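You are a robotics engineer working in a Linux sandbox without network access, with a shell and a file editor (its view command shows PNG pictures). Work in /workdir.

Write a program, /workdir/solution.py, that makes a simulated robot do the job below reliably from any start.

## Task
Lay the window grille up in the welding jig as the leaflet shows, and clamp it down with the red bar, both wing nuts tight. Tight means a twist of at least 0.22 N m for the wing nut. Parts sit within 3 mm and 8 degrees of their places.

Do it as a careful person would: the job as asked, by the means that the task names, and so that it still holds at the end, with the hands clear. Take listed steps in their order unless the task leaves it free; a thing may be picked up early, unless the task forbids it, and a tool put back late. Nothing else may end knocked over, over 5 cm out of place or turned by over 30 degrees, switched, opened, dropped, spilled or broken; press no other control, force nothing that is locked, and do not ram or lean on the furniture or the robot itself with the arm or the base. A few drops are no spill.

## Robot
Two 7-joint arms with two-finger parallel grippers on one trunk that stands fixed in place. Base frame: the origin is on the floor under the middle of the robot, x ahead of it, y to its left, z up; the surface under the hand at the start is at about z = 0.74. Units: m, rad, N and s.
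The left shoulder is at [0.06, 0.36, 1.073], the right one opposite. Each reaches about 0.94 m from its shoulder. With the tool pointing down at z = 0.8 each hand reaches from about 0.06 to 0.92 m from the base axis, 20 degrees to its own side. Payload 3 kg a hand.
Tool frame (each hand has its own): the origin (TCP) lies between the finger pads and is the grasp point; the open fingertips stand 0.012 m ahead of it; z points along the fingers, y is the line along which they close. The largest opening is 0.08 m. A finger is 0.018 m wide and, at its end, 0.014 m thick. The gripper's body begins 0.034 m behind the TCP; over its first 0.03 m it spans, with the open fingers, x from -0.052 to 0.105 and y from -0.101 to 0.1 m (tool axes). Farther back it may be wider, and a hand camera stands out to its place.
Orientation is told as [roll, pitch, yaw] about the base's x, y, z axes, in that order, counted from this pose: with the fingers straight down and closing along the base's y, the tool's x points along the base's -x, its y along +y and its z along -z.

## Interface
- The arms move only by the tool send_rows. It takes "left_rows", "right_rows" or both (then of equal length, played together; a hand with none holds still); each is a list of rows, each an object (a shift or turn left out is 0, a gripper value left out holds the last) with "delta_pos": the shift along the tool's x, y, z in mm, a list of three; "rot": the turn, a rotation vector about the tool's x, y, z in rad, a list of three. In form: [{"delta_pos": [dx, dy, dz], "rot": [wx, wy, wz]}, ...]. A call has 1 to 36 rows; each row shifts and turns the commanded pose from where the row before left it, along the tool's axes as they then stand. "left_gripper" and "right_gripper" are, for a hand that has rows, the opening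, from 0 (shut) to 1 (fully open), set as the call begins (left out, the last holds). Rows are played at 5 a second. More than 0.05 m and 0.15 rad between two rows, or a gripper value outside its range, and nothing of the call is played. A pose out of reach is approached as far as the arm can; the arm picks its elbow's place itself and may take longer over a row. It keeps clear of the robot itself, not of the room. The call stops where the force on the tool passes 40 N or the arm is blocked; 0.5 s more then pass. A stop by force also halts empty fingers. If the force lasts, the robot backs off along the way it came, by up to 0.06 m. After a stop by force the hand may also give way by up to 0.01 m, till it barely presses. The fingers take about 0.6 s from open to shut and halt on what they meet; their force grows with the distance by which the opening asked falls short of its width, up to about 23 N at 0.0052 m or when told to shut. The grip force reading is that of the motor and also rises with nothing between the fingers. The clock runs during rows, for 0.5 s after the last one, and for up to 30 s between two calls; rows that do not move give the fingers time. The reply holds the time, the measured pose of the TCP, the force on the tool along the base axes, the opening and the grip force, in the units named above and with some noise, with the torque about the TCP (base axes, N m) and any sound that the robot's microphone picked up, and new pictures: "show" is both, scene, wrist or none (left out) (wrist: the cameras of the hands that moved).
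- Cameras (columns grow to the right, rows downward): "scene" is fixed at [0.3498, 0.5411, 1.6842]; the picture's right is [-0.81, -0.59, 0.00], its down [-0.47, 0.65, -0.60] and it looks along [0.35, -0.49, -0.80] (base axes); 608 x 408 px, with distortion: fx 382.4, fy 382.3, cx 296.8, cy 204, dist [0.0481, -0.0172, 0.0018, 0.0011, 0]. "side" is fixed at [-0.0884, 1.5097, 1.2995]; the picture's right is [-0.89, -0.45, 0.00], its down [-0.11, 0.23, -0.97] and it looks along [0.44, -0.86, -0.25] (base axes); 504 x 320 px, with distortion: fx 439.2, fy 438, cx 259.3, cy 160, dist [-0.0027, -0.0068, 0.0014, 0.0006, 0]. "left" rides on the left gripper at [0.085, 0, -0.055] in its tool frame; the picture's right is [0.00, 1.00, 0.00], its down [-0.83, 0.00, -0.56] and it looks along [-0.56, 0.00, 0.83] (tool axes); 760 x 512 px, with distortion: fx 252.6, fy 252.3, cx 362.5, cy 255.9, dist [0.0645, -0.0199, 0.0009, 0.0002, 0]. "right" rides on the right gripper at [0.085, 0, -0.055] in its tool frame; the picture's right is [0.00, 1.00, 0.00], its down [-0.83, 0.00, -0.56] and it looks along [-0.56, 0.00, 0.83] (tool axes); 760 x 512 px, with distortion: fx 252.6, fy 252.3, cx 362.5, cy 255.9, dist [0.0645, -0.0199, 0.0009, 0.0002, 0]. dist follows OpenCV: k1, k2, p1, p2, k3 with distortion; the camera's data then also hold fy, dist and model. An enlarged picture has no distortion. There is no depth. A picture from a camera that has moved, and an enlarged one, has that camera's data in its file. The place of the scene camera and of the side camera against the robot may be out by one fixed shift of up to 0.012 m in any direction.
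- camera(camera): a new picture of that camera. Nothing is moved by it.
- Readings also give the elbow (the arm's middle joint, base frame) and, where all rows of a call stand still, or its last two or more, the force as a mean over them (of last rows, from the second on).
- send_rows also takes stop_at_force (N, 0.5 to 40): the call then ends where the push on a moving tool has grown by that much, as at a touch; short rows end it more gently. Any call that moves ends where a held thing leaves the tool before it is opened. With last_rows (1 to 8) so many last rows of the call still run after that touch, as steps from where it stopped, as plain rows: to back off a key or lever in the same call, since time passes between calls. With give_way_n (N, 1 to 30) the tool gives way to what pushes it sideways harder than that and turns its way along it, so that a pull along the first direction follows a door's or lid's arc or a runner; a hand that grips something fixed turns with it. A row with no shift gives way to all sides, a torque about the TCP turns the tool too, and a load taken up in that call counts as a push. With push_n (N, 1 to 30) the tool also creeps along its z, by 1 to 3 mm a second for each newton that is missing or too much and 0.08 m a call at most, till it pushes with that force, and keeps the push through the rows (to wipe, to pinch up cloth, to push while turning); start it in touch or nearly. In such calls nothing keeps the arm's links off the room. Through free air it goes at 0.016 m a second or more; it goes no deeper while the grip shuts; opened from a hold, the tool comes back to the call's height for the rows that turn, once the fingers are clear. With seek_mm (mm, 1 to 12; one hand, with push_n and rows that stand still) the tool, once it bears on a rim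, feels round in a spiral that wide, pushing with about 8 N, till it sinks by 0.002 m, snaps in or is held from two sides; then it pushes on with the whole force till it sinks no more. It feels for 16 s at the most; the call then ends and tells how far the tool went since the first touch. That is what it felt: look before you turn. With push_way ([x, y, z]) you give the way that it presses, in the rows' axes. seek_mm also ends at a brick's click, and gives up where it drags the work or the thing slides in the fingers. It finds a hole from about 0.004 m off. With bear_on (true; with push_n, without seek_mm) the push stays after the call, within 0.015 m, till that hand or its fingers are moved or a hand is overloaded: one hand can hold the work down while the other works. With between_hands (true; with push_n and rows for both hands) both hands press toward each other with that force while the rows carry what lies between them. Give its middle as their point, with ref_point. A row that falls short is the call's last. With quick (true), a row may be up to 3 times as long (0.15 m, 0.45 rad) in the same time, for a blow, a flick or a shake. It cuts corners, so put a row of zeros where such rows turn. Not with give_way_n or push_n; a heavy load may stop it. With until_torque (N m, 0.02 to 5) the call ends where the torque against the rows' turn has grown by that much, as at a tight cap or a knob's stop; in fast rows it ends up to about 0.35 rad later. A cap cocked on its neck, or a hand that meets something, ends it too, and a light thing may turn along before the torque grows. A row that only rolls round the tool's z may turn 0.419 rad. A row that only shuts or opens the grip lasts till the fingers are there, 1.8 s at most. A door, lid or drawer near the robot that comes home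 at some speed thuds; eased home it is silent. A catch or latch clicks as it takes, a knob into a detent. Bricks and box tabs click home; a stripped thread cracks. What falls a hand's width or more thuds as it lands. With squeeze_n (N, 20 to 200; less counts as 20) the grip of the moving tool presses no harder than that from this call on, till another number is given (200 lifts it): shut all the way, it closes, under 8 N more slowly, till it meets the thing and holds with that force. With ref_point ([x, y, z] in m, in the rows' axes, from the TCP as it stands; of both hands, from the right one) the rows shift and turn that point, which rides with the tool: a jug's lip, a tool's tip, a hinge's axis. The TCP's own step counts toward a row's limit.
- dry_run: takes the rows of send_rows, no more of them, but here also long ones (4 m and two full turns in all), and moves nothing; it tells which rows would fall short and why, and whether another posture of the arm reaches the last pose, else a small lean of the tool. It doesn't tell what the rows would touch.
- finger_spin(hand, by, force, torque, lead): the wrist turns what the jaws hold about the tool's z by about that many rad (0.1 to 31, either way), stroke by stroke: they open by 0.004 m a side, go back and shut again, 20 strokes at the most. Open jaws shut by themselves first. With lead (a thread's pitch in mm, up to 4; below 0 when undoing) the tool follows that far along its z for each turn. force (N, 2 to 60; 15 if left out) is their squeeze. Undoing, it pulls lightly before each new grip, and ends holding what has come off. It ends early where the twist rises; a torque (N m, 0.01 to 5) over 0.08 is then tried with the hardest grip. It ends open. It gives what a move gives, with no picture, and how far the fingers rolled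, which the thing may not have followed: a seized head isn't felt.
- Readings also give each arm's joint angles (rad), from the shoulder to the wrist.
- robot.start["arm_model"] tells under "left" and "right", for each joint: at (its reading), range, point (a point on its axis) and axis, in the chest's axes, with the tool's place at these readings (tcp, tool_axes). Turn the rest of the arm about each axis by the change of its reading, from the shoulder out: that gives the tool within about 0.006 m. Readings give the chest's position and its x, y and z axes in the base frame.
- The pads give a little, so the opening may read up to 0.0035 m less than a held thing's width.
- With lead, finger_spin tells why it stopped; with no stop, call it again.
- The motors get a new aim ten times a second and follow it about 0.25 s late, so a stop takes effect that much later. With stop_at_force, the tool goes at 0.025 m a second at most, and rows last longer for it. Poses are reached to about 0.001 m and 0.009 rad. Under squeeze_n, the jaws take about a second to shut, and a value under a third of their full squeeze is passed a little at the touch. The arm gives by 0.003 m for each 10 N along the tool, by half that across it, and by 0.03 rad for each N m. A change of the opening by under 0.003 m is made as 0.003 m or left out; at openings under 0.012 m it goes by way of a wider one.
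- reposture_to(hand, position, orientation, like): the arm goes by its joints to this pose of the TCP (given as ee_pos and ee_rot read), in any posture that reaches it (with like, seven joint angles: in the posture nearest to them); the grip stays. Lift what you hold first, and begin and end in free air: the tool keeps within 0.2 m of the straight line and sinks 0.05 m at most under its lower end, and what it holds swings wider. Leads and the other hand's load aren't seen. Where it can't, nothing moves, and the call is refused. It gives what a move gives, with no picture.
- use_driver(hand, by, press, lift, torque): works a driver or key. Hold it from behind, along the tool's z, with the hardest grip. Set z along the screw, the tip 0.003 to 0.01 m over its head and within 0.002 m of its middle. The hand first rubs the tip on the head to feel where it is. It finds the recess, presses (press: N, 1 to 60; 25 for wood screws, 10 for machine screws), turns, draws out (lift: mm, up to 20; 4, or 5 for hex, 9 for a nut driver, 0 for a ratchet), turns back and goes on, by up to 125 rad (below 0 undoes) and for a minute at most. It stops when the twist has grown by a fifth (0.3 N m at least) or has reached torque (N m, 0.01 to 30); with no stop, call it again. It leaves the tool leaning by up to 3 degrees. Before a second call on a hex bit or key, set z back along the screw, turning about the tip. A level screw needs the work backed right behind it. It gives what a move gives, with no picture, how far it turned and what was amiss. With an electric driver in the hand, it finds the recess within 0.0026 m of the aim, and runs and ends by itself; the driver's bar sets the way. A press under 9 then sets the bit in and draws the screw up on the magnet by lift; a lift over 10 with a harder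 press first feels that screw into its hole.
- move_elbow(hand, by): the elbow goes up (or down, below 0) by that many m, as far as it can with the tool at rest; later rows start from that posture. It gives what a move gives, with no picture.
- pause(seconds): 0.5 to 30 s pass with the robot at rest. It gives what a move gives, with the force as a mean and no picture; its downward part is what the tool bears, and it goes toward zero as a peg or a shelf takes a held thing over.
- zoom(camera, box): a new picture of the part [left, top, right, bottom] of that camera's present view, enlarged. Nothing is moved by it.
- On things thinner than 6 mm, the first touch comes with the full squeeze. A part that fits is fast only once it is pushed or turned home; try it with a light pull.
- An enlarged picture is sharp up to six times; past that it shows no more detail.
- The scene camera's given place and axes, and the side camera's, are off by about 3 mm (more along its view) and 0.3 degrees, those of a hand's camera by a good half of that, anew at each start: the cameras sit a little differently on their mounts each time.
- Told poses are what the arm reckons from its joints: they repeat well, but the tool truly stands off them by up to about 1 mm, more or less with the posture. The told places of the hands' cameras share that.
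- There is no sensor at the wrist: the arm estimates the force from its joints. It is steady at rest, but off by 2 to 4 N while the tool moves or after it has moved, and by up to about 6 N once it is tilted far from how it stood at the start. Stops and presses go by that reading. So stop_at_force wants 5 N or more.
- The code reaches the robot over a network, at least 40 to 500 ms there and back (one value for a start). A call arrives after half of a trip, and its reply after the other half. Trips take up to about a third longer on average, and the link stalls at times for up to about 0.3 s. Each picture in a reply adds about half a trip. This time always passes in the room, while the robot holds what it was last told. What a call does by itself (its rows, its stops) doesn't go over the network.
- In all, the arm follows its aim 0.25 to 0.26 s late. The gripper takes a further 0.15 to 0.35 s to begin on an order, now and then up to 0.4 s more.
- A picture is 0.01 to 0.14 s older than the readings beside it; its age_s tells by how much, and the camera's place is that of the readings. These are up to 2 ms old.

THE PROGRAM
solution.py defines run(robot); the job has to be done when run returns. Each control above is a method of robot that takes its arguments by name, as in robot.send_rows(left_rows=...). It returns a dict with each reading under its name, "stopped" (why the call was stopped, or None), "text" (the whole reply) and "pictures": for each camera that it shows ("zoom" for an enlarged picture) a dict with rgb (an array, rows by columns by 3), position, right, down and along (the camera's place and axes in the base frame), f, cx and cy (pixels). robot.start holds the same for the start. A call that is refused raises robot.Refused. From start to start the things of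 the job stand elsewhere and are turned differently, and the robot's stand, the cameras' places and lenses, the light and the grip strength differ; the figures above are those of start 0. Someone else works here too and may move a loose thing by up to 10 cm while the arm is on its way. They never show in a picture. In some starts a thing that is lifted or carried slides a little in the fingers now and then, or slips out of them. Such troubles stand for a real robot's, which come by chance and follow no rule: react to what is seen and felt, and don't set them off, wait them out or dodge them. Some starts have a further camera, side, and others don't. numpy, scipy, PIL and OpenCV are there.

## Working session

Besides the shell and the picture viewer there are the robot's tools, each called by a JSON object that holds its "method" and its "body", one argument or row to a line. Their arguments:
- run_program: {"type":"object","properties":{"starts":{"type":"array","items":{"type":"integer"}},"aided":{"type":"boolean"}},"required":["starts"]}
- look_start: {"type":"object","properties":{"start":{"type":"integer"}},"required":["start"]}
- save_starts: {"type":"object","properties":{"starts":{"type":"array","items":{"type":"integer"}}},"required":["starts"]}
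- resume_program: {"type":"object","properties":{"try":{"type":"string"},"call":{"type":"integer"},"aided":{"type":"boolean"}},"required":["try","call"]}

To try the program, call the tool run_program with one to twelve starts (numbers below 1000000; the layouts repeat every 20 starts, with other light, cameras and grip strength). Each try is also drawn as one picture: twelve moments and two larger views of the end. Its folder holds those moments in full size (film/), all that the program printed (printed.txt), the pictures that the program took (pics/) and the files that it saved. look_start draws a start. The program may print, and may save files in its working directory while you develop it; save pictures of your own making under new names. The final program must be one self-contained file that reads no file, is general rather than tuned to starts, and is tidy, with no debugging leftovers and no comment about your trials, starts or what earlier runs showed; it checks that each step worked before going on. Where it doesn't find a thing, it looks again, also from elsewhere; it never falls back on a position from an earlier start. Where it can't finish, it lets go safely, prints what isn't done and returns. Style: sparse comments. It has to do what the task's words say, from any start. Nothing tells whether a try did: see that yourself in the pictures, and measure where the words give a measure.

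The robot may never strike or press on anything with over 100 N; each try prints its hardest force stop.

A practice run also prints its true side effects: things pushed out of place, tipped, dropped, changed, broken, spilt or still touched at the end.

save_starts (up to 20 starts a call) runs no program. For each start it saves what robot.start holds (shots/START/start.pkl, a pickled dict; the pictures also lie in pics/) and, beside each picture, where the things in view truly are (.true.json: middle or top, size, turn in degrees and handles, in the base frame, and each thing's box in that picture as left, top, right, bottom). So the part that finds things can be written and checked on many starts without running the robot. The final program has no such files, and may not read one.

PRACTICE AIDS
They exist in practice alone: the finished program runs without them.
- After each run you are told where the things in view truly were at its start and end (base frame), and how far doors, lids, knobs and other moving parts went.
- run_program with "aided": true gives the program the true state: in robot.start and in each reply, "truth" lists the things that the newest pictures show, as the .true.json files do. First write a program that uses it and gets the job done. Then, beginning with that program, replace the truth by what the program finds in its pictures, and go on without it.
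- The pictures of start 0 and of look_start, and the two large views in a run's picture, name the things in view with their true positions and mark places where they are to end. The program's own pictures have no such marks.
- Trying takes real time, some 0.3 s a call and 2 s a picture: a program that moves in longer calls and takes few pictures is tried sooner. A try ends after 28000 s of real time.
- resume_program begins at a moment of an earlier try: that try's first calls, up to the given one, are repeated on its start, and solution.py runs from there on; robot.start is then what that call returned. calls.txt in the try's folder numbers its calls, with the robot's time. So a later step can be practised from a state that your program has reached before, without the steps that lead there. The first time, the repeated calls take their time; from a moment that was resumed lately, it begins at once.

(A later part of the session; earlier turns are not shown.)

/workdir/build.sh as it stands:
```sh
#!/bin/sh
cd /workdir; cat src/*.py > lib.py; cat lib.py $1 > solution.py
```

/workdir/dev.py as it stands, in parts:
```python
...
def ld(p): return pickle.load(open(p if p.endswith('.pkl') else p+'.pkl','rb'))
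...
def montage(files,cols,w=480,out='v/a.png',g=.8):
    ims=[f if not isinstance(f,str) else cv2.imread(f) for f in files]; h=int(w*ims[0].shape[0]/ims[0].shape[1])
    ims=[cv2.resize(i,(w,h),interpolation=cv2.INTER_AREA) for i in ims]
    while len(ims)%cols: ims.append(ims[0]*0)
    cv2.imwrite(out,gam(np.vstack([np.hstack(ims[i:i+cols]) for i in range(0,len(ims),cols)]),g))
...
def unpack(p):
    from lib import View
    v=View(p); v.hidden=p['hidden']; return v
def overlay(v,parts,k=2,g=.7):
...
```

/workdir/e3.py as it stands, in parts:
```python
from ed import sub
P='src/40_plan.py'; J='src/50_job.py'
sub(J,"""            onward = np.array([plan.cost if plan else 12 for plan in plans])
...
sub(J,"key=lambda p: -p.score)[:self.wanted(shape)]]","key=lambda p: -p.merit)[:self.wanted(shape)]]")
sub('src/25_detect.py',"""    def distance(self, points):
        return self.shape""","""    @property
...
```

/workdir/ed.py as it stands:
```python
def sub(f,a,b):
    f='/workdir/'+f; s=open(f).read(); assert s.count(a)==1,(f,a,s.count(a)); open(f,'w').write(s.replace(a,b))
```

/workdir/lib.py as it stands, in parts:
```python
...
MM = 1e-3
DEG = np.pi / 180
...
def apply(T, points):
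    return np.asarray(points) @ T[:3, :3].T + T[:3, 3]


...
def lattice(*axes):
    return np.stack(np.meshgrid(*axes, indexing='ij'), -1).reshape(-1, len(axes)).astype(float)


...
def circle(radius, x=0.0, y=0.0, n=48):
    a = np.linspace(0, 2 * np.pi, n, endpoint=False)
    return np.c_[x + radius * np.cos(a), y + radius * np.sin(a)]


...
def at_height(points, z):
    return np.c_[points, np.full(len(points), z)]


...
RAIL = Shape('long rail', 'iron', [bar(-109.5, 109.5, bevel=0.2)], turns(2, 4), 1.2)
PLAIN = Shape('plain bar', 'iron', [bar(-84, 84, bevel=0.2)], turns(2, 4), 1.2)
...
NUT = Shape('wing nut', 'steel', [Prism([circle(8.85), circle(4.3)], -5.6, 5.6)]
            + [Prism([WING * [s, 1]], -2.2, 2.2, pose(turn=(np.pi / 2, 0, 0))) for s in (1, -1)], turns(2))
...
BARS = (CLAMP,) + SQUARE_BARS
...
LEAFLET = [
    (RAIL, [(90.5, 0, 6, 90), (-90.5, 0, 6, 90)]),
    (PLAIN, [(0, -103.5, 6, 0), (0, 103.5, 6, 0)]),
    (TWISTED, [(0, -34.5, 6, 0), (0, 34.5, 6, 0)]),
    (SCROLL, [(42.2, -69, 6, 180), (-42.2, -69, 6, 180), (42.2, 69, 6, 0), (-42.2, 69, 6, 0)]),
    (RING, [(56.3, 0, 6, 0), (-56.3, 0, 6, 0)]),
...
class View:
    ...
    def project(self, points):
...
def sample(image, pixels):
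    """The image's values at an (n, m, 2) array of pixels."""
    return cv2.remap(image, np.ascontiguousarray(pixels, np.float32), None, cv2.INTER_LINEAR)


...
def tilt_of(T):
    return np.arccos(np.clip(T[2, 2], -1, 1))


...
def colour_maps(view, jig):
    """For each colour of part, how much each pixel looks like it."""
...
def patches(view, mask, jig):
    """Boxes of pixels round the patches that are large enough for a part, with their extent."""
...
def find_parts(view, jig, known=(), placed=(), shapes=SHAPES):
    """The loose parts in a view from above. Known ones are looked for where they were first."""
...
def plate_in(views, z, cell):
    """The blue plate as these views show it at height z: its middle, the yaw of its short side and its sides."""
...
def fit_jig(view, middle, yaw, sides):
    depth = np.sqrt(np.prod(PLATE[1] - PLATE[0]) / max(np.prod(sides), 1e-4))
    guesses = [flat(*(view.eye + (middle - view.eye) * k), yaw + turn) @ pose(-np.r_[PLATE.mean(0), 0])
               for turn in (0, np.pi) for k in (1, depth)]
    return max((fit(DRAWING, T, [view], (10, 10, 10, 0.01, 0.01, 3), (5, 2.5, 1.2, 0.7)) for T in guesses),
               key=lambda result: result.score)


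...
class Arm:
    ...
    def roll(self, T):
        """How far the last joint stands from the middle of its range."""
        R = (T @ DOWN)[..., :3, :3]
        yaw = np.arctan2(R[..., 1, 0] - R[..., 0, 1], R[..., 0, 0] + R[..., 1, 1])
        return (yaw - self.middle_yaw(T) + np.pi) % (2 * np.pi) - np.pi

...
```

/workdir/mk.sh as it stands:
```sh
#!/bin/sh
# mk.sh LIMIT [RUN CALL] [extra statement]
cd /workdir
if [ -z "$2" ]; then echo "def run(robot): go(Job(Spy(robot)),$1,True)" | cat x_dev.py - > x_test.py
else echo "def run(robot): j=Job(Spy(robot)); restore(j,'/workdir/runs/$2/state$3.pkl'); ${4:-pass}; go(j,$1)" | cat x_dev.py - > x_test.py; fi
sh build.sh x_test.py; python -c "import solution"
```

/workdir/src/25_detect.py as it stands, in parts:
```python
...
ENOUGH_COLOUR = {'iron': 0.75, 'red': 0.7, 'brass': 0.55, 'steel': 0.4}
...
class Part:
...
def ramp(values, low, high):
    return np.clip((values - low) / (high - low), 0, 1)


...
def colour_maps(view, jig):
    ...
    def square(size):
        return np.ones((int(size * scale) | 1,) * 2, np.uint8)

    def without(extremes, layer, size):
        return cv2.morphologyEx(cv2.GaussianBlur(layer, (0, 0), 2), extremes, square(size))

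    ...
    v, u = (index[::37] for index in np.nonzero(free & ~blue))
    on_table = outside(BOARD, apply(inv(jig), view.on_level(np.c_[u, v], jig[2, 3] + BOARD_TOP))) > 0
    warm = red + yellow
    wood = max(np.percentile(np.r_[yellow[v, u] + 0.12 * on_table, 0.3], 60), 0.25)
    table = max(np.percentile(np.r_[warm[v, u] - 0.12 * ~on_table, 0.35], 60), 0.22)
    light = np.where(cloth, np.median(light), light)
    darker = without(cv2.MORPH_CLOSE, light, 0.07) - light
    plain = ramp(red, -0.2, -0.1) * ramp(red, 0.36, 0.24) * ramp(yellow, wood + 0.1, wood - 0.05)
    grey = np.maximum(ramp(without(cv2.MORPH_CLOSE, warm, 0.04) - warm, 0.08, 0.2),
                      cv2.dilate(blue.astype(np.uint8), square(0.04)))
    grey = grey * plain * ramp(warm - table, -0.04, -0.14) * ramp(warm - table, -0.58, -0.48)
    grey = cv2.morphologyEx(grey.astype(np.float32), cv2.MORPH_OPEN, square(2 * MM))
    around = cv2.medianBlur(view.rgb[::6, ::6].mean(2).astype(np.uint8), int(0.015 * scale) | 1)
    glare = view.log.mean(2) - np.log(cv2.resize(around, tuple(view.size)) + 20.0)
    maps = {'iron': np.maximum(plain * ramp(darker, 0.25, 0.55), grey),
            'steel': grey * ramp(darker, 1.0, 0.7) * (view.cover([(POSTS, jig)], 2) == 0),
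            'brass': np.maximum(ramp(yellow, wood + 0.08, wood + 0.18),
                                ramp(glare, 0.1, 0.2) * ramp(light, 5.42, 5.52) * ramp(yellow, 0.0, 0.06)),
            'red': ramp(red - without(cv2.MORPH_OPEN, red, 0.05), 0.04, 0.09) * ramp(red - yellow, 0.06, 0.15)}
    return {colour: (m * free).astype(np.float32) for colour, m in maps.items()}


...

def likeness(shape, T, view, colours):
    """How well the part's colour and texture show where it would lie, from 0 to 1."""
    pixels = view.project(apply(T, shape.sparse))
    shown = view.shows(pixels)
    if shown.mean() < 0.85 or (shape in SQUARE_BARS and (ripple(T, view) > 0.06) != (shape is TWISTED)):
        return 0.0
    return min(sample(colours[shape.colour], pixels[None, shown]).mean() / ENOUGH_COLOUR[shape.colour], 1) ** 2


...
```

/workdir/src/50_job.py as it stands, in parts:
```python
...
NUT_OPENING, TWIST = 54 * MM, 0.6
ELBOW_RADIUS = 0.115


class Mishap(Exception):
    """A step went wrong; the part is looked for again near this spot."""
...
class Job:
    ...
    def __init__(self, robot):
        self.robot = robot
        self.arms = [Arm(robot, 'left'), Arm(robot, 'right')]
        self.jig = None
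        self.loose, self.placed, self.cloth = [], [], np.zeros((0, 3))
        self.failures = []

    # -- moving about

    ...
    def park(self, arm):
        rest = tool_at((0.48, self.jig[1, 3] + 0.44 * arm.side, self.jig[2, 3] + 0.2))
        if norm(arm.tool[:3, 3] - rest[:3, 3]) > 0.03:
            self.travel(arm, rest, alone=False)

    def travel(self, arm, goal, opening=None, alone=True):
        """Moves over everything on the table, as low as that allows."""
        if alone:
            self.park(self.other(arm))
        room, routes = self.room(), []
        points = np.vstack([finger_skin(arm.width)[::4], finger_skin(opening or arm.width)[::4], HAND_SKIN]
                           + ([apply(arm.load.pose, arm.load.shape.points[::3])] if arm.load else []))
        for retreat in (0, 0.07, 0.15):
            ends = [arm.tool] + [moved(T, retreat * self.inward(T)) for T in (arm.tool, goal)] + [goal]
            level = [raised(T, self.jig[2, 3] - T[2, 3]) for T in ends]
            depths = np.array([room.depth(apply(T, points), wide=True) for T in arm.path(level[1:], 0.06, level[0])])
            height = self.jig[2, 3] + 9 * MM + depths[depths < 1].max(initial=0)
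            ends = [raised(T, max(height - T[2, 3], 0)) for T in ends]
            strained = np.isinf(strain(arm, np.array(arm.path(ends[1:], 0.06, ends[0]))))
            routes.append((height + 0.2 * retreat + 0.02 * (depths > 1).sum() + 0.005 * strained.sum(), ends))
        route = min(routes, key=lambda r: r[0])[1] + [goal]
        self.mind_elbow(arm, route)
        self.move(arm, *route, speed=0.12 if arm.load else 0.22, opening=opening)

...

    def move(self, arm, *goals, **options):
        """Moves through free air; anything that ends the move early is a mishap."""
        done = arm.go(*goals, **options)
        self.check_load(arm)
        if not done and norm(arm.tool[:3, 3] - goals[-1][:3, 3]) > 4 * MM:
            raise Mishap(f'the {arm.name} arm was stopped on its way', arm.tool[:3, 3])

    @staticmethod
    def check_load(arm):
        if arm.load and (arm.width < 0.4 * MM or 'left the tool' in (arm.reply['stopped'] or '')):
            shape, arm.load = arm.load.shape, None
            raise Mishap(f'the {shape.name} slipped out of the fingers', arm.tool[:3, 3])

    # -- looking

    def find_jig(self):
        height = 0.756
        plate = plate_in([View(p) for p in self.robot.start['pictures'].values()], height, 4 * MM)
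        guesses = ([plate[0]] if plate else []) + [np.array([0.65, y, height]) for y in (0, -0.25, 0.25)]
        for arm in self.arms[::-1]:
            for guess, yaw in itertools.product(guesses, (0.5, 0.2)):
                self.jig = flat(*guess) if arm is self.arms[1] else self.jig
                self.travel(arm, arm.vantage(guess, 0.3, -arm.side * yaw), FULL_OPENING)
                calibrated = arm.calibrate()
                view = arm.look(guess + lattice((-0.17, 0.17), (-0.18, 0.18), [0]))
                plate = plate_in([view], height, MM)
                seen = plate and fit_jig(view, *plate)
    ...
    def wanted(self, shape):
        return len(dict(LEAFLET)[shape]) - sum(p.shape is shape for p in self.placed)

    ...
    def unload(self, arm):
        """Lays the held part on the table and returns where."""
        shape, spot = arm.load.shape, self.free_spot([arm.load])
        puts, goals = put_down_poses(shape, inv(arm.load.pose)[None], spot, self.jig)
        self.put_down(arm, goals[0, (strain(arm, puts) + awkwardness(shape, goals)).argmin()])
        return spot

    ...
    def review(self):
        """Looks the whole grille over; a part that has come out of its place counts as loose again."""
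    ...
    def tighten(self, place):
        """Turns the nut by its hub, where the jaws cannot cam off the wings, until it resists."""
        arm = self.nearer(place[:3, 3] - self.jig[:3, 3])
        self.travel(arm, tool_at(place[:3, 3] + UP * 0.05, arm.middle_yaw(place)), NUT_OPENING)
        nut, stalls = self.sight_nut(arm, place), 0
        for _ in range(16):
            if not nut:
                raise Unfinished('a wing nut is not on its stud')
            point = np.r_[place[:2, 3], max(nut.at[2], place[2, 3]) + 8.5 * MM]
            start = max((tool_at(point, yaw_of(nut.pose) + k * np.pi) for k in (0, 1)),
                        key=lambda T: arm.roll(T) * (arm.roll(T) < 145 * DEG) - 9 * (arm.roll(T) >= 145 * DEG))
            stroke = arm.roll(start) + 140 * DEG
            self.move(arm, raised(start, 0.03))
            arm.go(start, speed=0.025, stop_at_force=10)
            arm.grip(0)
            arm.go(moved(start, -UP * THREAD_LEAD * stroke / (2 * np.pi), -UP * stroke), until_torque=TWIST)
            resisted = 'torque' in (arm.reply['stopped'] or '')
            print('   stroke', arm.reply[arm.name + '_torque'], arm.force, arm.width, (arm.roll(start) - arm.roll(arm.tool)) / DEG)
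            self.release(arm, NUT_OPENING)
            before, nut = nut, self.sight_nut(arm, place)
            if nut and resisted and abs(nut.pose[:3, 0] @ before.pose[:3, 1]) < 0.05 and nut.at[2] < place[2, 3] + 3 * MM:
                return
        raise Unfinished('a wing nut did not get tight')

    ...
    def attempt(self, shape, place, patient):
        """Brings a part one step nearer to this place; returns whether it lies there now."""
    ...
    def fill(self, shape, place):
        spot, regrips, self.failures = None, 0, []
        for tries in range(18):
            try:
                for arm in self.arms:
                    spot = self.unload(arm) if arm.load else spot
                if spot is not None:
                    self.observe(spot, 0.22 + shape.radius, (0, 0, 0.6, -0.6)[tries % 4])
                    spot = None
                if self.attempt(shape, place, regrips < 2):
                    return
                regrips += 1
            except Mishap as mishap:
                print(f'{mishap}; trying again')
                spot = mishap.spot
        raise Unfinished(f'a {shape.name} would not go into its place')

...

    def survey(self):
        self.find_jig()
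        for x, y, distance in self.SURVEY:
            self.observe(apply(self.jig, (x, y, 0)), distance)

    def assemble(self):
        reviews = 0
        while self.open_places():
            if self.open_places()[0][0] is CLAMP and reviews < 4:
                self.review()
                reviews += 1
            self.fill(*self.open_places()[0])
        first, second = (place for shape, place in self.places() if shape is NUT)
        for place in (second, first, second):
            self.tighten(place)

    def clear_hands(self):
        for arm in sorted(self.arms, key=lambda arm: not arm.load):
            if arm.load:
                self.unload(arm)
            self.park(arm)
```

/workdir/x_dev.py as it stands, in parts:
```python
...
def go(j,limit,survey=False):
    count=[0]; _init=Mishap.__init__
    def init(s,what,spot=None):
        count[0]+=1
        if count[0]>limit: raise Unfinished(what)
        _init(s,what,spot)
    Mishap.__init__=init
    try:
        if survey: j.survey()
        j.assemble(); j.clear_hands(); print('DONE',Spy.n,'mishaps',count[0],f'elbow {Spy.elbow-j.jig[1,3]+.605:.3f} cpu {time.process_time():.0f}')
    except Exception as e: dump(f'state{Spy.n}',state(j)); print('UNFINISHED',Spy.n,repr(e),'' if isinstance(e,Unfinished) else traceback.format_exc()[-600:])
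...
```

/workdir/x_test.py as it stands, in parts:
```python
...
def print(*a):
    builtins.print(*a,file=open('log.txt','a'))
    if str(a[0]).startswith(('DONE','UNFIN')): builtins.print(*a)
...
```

```bash
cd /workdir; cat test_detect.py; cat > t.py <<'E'
from dev import *
from lib import *
d=ld('runs/027_start44/o0030'); v=unpack(d); c=colour_maps(v,d['jig'])
montage([v.rgb[:,:,::-1].astype(np.uint8),np.dstack([c['steel'],c['steel'],c['iron']*.5+c['steel']*.5]).__mul__(255).astype(np.uint8)],2,600)
E
export OMP_NUM_THREADS=1 OPENBLAS_NUM_THREADS=1; python t.py
```

```text
from dev import *
from lib import *
import glob,sys
from multiprocessing import Pool
cv2.setNumThreads(1)
np.set_printoptions(precision=1,suppress=True,linewidth=200)
def one(f):
    d=ld(f); G=d['G']; t0=time.time(); s=f[14:16]; hit=set(); ims=[]
    for h,ks in (('l',['l1']),('r',['r1','r2'])):
        v=View(d[h+'0']); v.hidden=d[h+'0']['hidden']; j=fit_jig(v,*plate_in([v],.756,MM)); jig=j.pose
        for k in ks:
            v=View(d[k]); v.hidden=d[k]['hidden']
            for p in find_parts(v,jig):
                c=[(norm(p.at-jig[:3,3]-t['centre']+G),i) for i,t in enumerate(d['T']) if p.shape.name in t['name']]
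                if p.shape is NUT: s+=f' nut{p.score:.2f}/t{tilt_of(p.pose)/DEG:.0f}'+str((apply(inv(jig),p.at)*1000).round().astype(int)); continue
                e,i=min(c); dt=abs(tilt_of(p.pose)/DEG-d['T'][i]['tilt'])
                if e<.004: hit.add(i)
                if e>.004 or dt>4 or p.score<.75: s+=f' [{k} {p.shape.name} s{p.score:.2f} e{e*1000:.1f} dt{dt:.0f}]'
    return s+' MISSED '+str([t['name'] for i,t in enumerate(d['T']) if i not in hit])+f' {time.time()-t0:.0f}s'
for r in Pool(2).imap(one,sorted(glob.glob('runs/006_*/data.pkl'))): print(r,flush=True)
```

View /workdir/v/a.png

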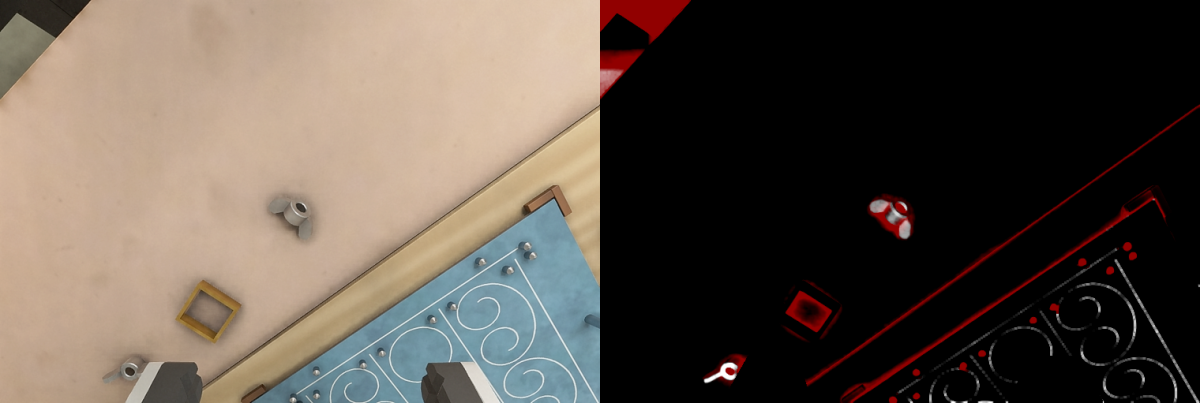

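```bash
cd /workdir && cat > t.py <<'E'
from dev import *
import lib
from lib import *
import glob
_l=lib.likeness;_f=lib.fit_resting; last=[0]; rec=[]
def fr(*a): last[0]=_f(*a); return last[0]
def lk(shape,T,v,c):
    r=_l(shape,T,v,c); px=v.project(apply(T,shape.sparse))[None]; L=sample(v.log,px)[0]; ring=sample(v.log,v.project(T[:3,3]+at_height(circle(.032),0))[None])[0]
    rec.append((last[0].score,r,sample(c['steel'],px).mean(),np.median(L[:,0]-L[:,2]),np.median(ring[:,0]-ring[:,2]),np.median(L.mean(1))-np.median(ring.mean(1)),tilt_of(T)/DEG,*T[:2,3])); return r
lib.likeness=lk; lib.fit_resting=fr
for f in ['runs/027_start44/o0030','runs/027_start53/o0029','runs/027_start53/o0041']+sorted(glob.glob('runs/02[5-7]*/o0015.pkl'))[:-1]:
    d=ld(f); v=unpack(d); rec.clear(); ps=find_parts(v,d['jig'],shapes=[NUT]); seen=[]
    for r in sorted(rec,reverse=True):
        if r[0]>.5 and all(np.hypot(r[-2]-s[0],r[-1]-s[1])>.02 for s in seen): seen.append(r[-2:]); print(f[5:22],' '.join(f'{x:.2f}' for x in r))
    if '0030' in f: print(list(patches(v,colour_maps(v,d['jig'])['steel']>.5,d['jig'])))
E
export OMP_NUM_THREADS=1 OPENBLAS_NUM_THREADS=1; python t.py | sed 's/np.[a-z0-9]*//g'
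```

```text
027_start44/o0030 0.73 0.46 0.24 0.27 0.32 -0.30 0.00 0.46 -0.14
[(((125), (453), (58), (41)), (0.03398059786776775))]
027_start53/o0029 0.75 1.00 0.65 0.15 0.32 -0.29 122.60 0.49 -0.02
027_start53/o0029 0.63 0.01 0.04 -0.33 -0.30 -0.06 49.73 0.61 -0.07
027_start53/o0029 0.61 0.06 0.10 -0.34 -0.33 -0.11 49.73 0.61 -0.04
027_start53/o0029 0.56 0.14 0.15 -0.34 -0.35 -0.00 44.33 0.70 -0.09
027_start53/o0029 0.53 0.08 0.11 -0.31 -0.32 -0.04 0.00 0.62 -0.10
027_start53/o0041 0.85 1.00 0.94 0.08 0.32 -0.19 0.00 0.49 0.00
027_start53/o0041 0.61 0.02 0.06 -0.32 -0.25 -0.04 49.73 0.61 -0.07
027_start53/o0041 0.59 0.07 0.10 -0.34 -0.32 -0.12 49.73 0.61 -0.04
027_start53/o0041 0.59 0.08 0.12 -0.31 -0.31 -0.04 3.83 0.62 -0.11
027_start53/o0041 0.56 0.18 0.17 -0.32 -0.33 -0.00 49.73 0.64 -0.12
027_start53/o0041 0.51 0.05 0.09 -0.32 -0.35 -0.05 13.04 0.63 -0.06
027_start53/o0041 0.51 0.35 0.24 -0.29 -0.36 0.01 49.73 0.70 -0.09
025_start44/o0015 0.70 1.00 0.64 0.18 0.35 -0.25 122.60 0.52 -0.38
025_start44/o0015 0.68 0.06 0.09 -0.31 -0.27 -0.01 166.75 0.57 0.03
025_start44/o0015 0.65 1.00 0.78 0.09 0.31 -0.12 0.00 0.46 -0.14
025_start44/o0015 0.60 0.22 0.19 0.28 0.40 -0.74 90.00 0.63 -0.13
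025_start46/o0015 0.76 1.00 0.81 0.02 0.25 -0.17 0.00 0.58 -0.21
025_start46/o0015 0.75 1.00 0.79 0.02 0.25 -0.03 0.00 0.57 -0.16
025_start47/o0015 0.87 1.00 0.62 0.06 0.23 -0.34 0.00 0.53 -0.24
025_start47/o0015 0.77 1.00 0.87 0.03 0.33 -0.15 0.00 0.58 -0.32
025_start47/o0015 0.58 0.00 0.51 0.07 0.08 -0.02 0.00 0.67 -0.65
025_start49/o0015 0.84 1.00 0.78 0.13 0.46 -0.16 0.00 0.67 -0.33
025_start49/o0015 0.80 1.00 0.60 0.16 0.33 -0.27 0.00 0.57 -0.46
025_start49/o0015 0.62 0.05 0.09 -0.29 -0.25 -0.01 5.27 0.66 -0.10
025_start49/o0015 0.62 1.00 0.40 0.33 0.31 -0.21 0.00 0.54 -0.17
025_start49/o0015 0.56 0.28 0.21 -0.30 -0.32 0.02 49.73 0.70 -0.13
025_start49/o0015 0.56 0.41 0.26 -0.25 -0.28 -0.04 5.55 0.67 -0.05
025_start49/o0015 0.55 0.00 0.30 0.00 0.12 -2.95 0.00 0.69 -0.65
025_start49/o0015 0.52 0.56 0.30 0.37 0.32 -0.62 0.00 0.56 -0.17
026_start47/o0015 0.87 1.00 0.70 0.03 0.23 -0.10 0.00 0.53 -0.24
026_start47/o0015 0.79 1.00 0.87 0.03 0.33 -0.14 0.00 0.58 -0.32
026_start49/o0015 0.83 1.00 0.75 0.14 0.46 -0.17 0.00 0.67 -0.33
026_start49/o0015 0.83 1.00 0.60 0.16 0.33 -0.28 0.00 0.57 -0.46
026_start49/o0015 0.63 0.10 0.12 -0.31 -0.32 0.02 47.10 0.70 -0.13
026_start49/o0015 0.62 1.00 0.41 0.33 0.31 -0.21 0.00 0.54 -0.17
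026_start49/o0015 0.61 1.00 0.50 0.14 0.32 0.06 11.35 0.57 -0.15
026_start49/o0015 0.55 0.39 0.25 -0.26 -0.25 0.02 11.07 0.67 -0.10
026_start49/o0015 0.52 0.02 0.05 -0.28 -0.32 -0.06 44.23 0.68 -0.14
026_start53/o0015 0.79 1.00 0.74 0.14 0.34 -0.21 0.00 0.53 -0.44
026_start53/o0015 0.78 1.00 0.73 0.17 0.34 -0.20 122.60 0.62 -0.48
026_start53/o0015 0.61 0.06 0.10 -0.32 -0.34 0.02 60.82 0.66 -0.13
026_start53/o0015 0.61 0.26 0.20 -0.23 -0.29 0.05 54.34 0.62 -0.08
026_start53/o0015 0.60 0.00 0.17 -0.17 0.00 0.14 90.00 0.62 -0.02
026_start53/o0015 0.54 0.02 0.05 -0.33 -0.33 -0.02 49.73 0.64 -0.13
026_start53/o0015 0.51 0.40 0.25 -0.24 -0.30 -0.03 0.00 0.62 -0.05
026_start56/o0015 0.81 1.00 0.66 0.17 0.43 -0.21 0.00 0.67 -0.38
026_start56/o0015 0.67 1.00 0.81 0.14 0.35 -0.19 0.00 0.59 -0.38
026_start56/o0015 0.61 0.15 0.15 -0.31 -0.33 -0.03 52.00 0.68 -0.08
026_start56/o0015 0.59 0.33 0.23 -0.24 -0.30 -0.01 5.65 0.67 -0.00
026_start56/o0015 0.57 0.08 0.11 -0.31 -0.34 0.02 49.73 0.71 -0.08
026_start56/o0015 0.50 0.11 0.13 -0.30 -0.22 0.00 0.00 0.66 -0.05
027_start44/o0015 0.76 0.00 0.31 0.00 0.14 -3.27 54.82 0.24 -0.06
027_start44/o0015 0.73 1.00 0.65 0.19 0.35 -0.26 122.60 0.52 -0.38
027_start44/o0015 0.66 1.00 0.77 0.09 0.31 -0.12 0.00 0.46 -0.14
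```

```bash
cd /workdir && cat > e4.py <<'E'
from ed import sub
D='src/25_detect.py'
sub(D,"""    grey = np.maximum(ramp(without(cv2.MORPH_CLOSE, warm, 0.04) - warm, 0.08, 0.2),
                      cv2.dilate(blue.astype(np.uint8), square(0.04)))
""","""    cooler, on_plate = without(cv2.MORPH_CLOSE, warm, 0.04) - warm, cv2.dilate(blue.astype(np.uint8), square(0.04))
    grey = np.maximum(ramp(cooler, 0.08, 0.2), on_plate)
""")
sub(D,"""    maps = {'iron'""","""    dull = plain * ramp(-glare, 0.08, 0.16) * ramp(cooler, 0.03, 0.08) * ramp(warm, -0.05, 0.05) * (1 - on_plate)
    maps = {'iron'""")
sub(D,"'steel': grey * ramp","'steel': np.maximum(grey, 0.55 * dull) * ramp")
E
python e4.py; sh build.sh; export OMP_NUM_THREADS=1 OPENBLAS_NUM_THREADS=1; python t.py | sed 's/np.[a-z0-9]*//g' | awk '$2*$3>0.55'; python test_detect.py
```

```text
027_start44/o0030 0.75 1.00 0.51 0.17 0.30 -0.32 122.60 0.44 0.06
027_start53/o0029 0.75 1.00 0.71 0.15 0.32 -0.29 122.60 0.49 -0.02
027_start53/o0041 0.85 1.00 0.94 0.08 0.32 -0.19 0.00 0.49 0.00
025_start44/o0015 0.70 1.00 0.77 0.18 0.35 -0.25 122.60 0.52 -0.38
025_start44/o0015 0.67 1.00 0.85 0.08 0.31 -0.09 0.00 0.46 -0.14
025_start46/o0015 0.76 1.00 0.86 0.02 0.25 -0.17 0.00 0.58 -0.21
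025_start46/o0015 0.75 1.00 0.83 0.02 0.25 -0.03 0.00 0.57 -0.16
025_start47/o0015 0.88 1.00 0.70 0.06 0.23 -0.34 0.00 0.53 -0.24
025_start47/o0015 0.77 1.00 0.91 0.03 0.33 -0.15 0.00 0.58 -0.32
025_start49/o0015 0.83 1.00 0.85 0.13 0.46 -0.16 0.00 0.67 -0.33
025_start49/o0015 0.80 1.00 0.72 0.16 0.33 -0.27 0.00 0.57 -0.46
025_start49/o0015 0.62 1.00 0.52 0.33 0.31 -0.21 0.00 0.54 -0.17
026_start47/o0015 0.87 1.00 0.74 0.03 0.23 -0.10 0.00 0.53 -0.24
026_start47/o0015 0.79 1.00 0.92 0.03 0.33 -0.14 0.00 0.58 -0.32
026_start49/o0015 0.83 1.00 0.83 0.14 0.46 -0.17 0.00 0.67 -0.33
026_start49/o0015 0.82 1.00 0.72 0.16 0.33 -0.28 0.00 0.57 -0.46
026_start49/o0015 0.62 1.00 0.53 0.33 0.31 -0.21 0.00 0.54 -0.17
026_start49/o0015 0.62 1.00 0.46 0.35 0.31 -0.33 122.60 0.55 -0.15
026_start53/o0015 0.78 1.00 0.77 0.17 0.34 -0.20 122.60 0.62 -0.48
026_start53/o0015 0.63 1.00 0.82 0.12 0.34 -0.23 0.00 0.53 -0.44
026_start56/o0015 0.81 1.00 0.80 0.17 0.43 -0.21 0.00 0.67 -0.38
026_start56/o0015 0.67 1.00 0.87 0.14 0.35 -0.19 0.00 0.59 -0.38
027_start44/o0015 0.73 1.00 0.77 0.19 0.35 -0.26 122.60 0.52 -0.38
027_start44/o0015 0.66 1.00 0.83 0.09 0.31 -0.12 0.00 0.46 -0.14
42 nut0.64/t11[-145 -139   -1] nut0.81/t0[ -98 -325   -1] nut0.84/t0[ -83 -207   -1] MISSED [] 15s
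43 [l1 plain bar s0.71 e1.0 dt0] nut0.62/t14[84 -4  5] [l1 spear tip s0.66 e634.3 dt90] nut0.78/t0[-172 -229  -10] nut0.81/t0[ -73 -419   -1] nut0.92/t0[ -73 -419   -1] MISSED [] 19s
44 [r1 spear tip s0.87 e0.8 dt7] nut0.68/t0[-198 -215  -11] nut0.70/t123[-137 -452   -6] MISSED [] 13s
46 [r1 scroll s0.63 e0.5 dt0] nut0.72/t0[-177 -236  -11] nut0.75/t0[-185 -185  -11] MISSED [] 11s
47 [r1 ring s0.66 e86.0 dt0] nut0.89/t0[-175 -215  -11] nut0.76/t0[-125 -296   -1] MISSED [] 11s
48 [r1 ring s0.64 e122.7 dt0] nut0.76/t0[-116 -315   -1] nut0.84/t0[ -95 -423   -1] [r2 spear tip s0.65 e18.0 dt90] MISSED [] 13s
49 nut0.61/t0[77 72  5] nut0.81/t0[-187 -435  -11] nut0.83/t0[ -92 -305   -1] MISSED [] 15s
53 [r1 ring s0.62 e96.6 dt0] nut0.78/t0[-175 -414  -11] nut0.76/t123[ -82 -455   -6] MISSED [] 14s
56 [l1 long rail s0.83 e123.5 dt0] [r1 spear tip s0.93 e1.6 dt5] nut0.72/t0[-170 -405  -11] nut0.83/t0[ -88 -405   -1] MISSED ['plain bar'] 13s
57 nut0.82/t0[-184 -355  -11] nut0.86/t0[ -87 -374   -1] MISSED [] 13s
```

```bash
cd /workdir; cat > t.py <<'E'
from dev import *
from lib import *
ims=[]
d=ld('runs/006_start56/data'); v=unpack(d['l0']); jig=fit_jig(v,*plate_in([v],.756,MM)).pose; v=unpack(d['l1'])
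ims+=[overlay(v,find_parts(v,jig,shapes=BARS),1),np.dstack([colour_maps(v,jig)['iron']*255]*3).astype(np.uint8)]
d=ld('runs/027_start53/o0012'); v=unpack(d); jig=d['jig']
ims+=[overlay(v,find_parts(v,jig,shapes=BARS),1),np.dstack([colour_maps(v,jig)['iron']*255]*3).astype(np.uint8)]
montage([i[60:400,130:630] for i in ims],2,600,g=1)
E
export OMP_NUM_THREADS=1 OPENBLAS_NUM_THREADS=1; python t.py
```

```text
(no output)
```

View /workdir/v/a.png

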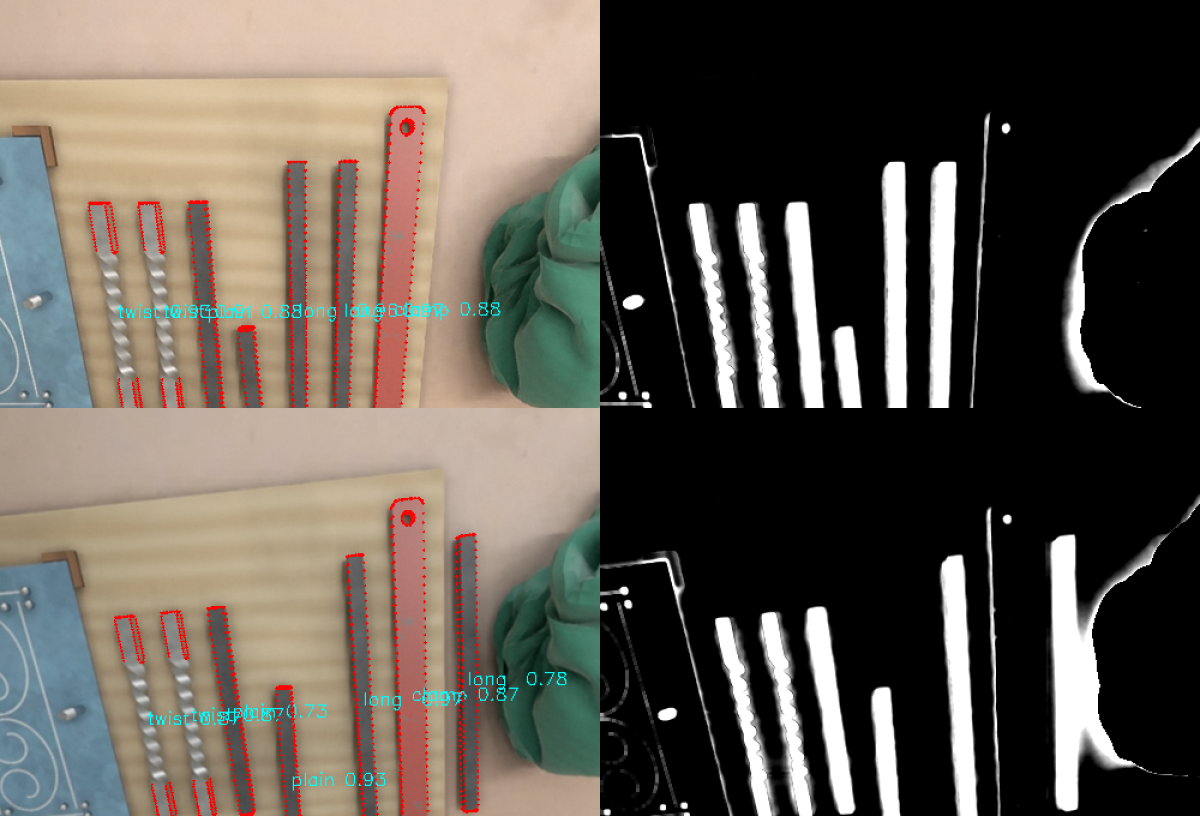

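```bash
cd /workdir && cat > e5.py <<'E'
from ed import sub
D='src/25_detect.py'; J='src/50_job.py'
sub(D,"""    return min(sample(colours[shape.colour], pixels[None, shown]).mean() / ENOUGH_COLOUR[shape.colour], 1) ** 2
""","""    if shape in (RAIL, PLAIN) and not has_length(shape, T, view, colours['iron']):
        return 0.0
    return min(sample(colours[shape.colour], pixels[None, shown]).mean() / ENOUGH_COLOUR[shape.colour], 1) ** 2
""")
sub(D,"""def likeness(""","""def has_length(shape, T, view, colour):
    \"\"\"Whether the colour reaches to both ends of the bar and no farther.\"\"\"
    xs = shape.high[0] + np.r_[np.linspace(-20, -2, 10), np.linspace(3, 35, 10)] * MM
    points = np.array([lattice(side * xs, [0], [0]) for side in (1, -1)])
    within, beyond = sample(colour, view.project(apply(T, points))).reshape(2, 2, 10).mean(2).T
    return within.min() > 0.5 and beyond.max() < 0.85


def likeness(""")
sub(J,"""            print('   stroke', arm.reply[arm.name + '_torque'], arm.force, arm.width, (arm.roll(start) - arm.roll(arm.tool)) / DEG)
""","")
sub(J,"        self.failures = []\n\n    # -- moving","        self.failures, self.headroom, self.tight = [], HEADROOM, False\n\n    # -- moving")
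sub(J,"ELBOW_RADIUS = 0.115\n","ELBOW_RADIUS, HEADROOM = 0.115, 9 * MM\n")
sub(J,"self.jig[2, 3] + 9 * MM + depths","self.jig[2, 3] + self.headroom + depths")
sub(J,"""> 4 * MM:
            raise Mishap(f'the {arm.name} arm was""","""> 4 * MM:
            self.headroom = min(self.headroom + 0.02, 0.07) if arm.reply['stopped'] else HEADROOM
            raise Mishap(f'the {arm.name} arm was""")
sub(J,"""        spot, regrips, self.failures = None, 0, []
        for tries in range(18):
""","""        spot, regrips, self.failures, self.headroom = None, 0, [], HEADROOM
        for tries in range(24):
""")
sub(J,"""                if self.attempt(shape, place, regrips < 2):
""","""                if tries % 8 == 7:
                    self.survey()
                if self.attempt(shape, place, regrips < 2):
""")
sub(J,"""    def survey(self):
        self.find_jig()
""","""    def survey(self):
""")
sub(J,"""    def assemble(self):
        reviews = 0
""","""    @staticmethod
    def persist(step, *arguments):
        for _ in range(3):
            try:
                return step(*arguments)
            except Mishap as mishap:
                print(f'{mishap}; trying again')
        return step(*arguments)

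    def assemble(self):
        reviews = 0
""")
sub(J,"                self.review()\n","                self.persist(self.review)\n")
sub(J,"""            self.tighten(place)

""","""            self.persist(self.tighten, place)
        self.tight = True

    def left_to_do(self):
        missing = [f'{self.wanted(shape)} x {shape.name}' for shape, _ in LEAFLET if self.wanted(shape)]
        return ', '.join(missing + ['tightening the wing nuts'])

""")
sub(J,"""            if arm.load:
                self.unload(arm)
            self.park(arm)
""","""            if arm.load:
                self.unload(arm)
            if self.jig is not None:
                self.park(arm)


def run(robot):
    job = Job(robot)
    try:
        job.persist(job.find_jig)
        job.persist(job.survey)
        job.assemble()
        print('The grille is laid up and clamped, and both wing nuts are tight.')
    except (Unfinished, Mishap, robot.Refused) as trouble:
        print(f'Not finished: {trouble}. Not done: {job.left_to_do()}.')
    try:
        job.persist(job.clear_hands)
    except (Mishap, robot.Refused) as trouble:
        print(f'The hands are not clear: {trouble}.')
""")
sub(J,"self.failures, self.headroom, self.tight = [], HEADROOM, False","self.failures, self.headroom = [], HEADROOM")
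sub(J,"        self.tight = True\n","")
sub('x_dev.py',"if survey: j.survey()","if survey: j.find_jig(); j.survey()")
E
python e5.py; sh mk.sh 12; export OMP_NUM_THREADS=1 OPENBLAS_NUM_THREADS=1; python test_detect.py | sed 's/nut[^]]*\]//g'
```

```text
42    MISSED [] 19s
43 [l1 plain bar s0.71 e1.0 dt0]  [l1 spear tip s0.66 e634.3 dt90]    MISSED [] 24s
44 [r1 spear tip s0.87 e0.8 dt7]   MISSED [] 17s
46 [r1 scroll s0.63 e0.5 dt0]   MISSED [] 15s
47 [r1 ring s0.66 e86.0 dt0]   MISSED [] 13s
48 [r1 ring s0.64 e122.7 dt0]   [r2 spear tip s0.65 e18.0 dt90] MISSED [] 16s
49    MISSED [] 19s
53 [r1 ring s0.62 e96.6 dt0]   MISSED [] 17s
56 [r1 spear tip s0.93 e1.6 dt5]   MISSED [] 16s
57   MISSED [] 15s
```

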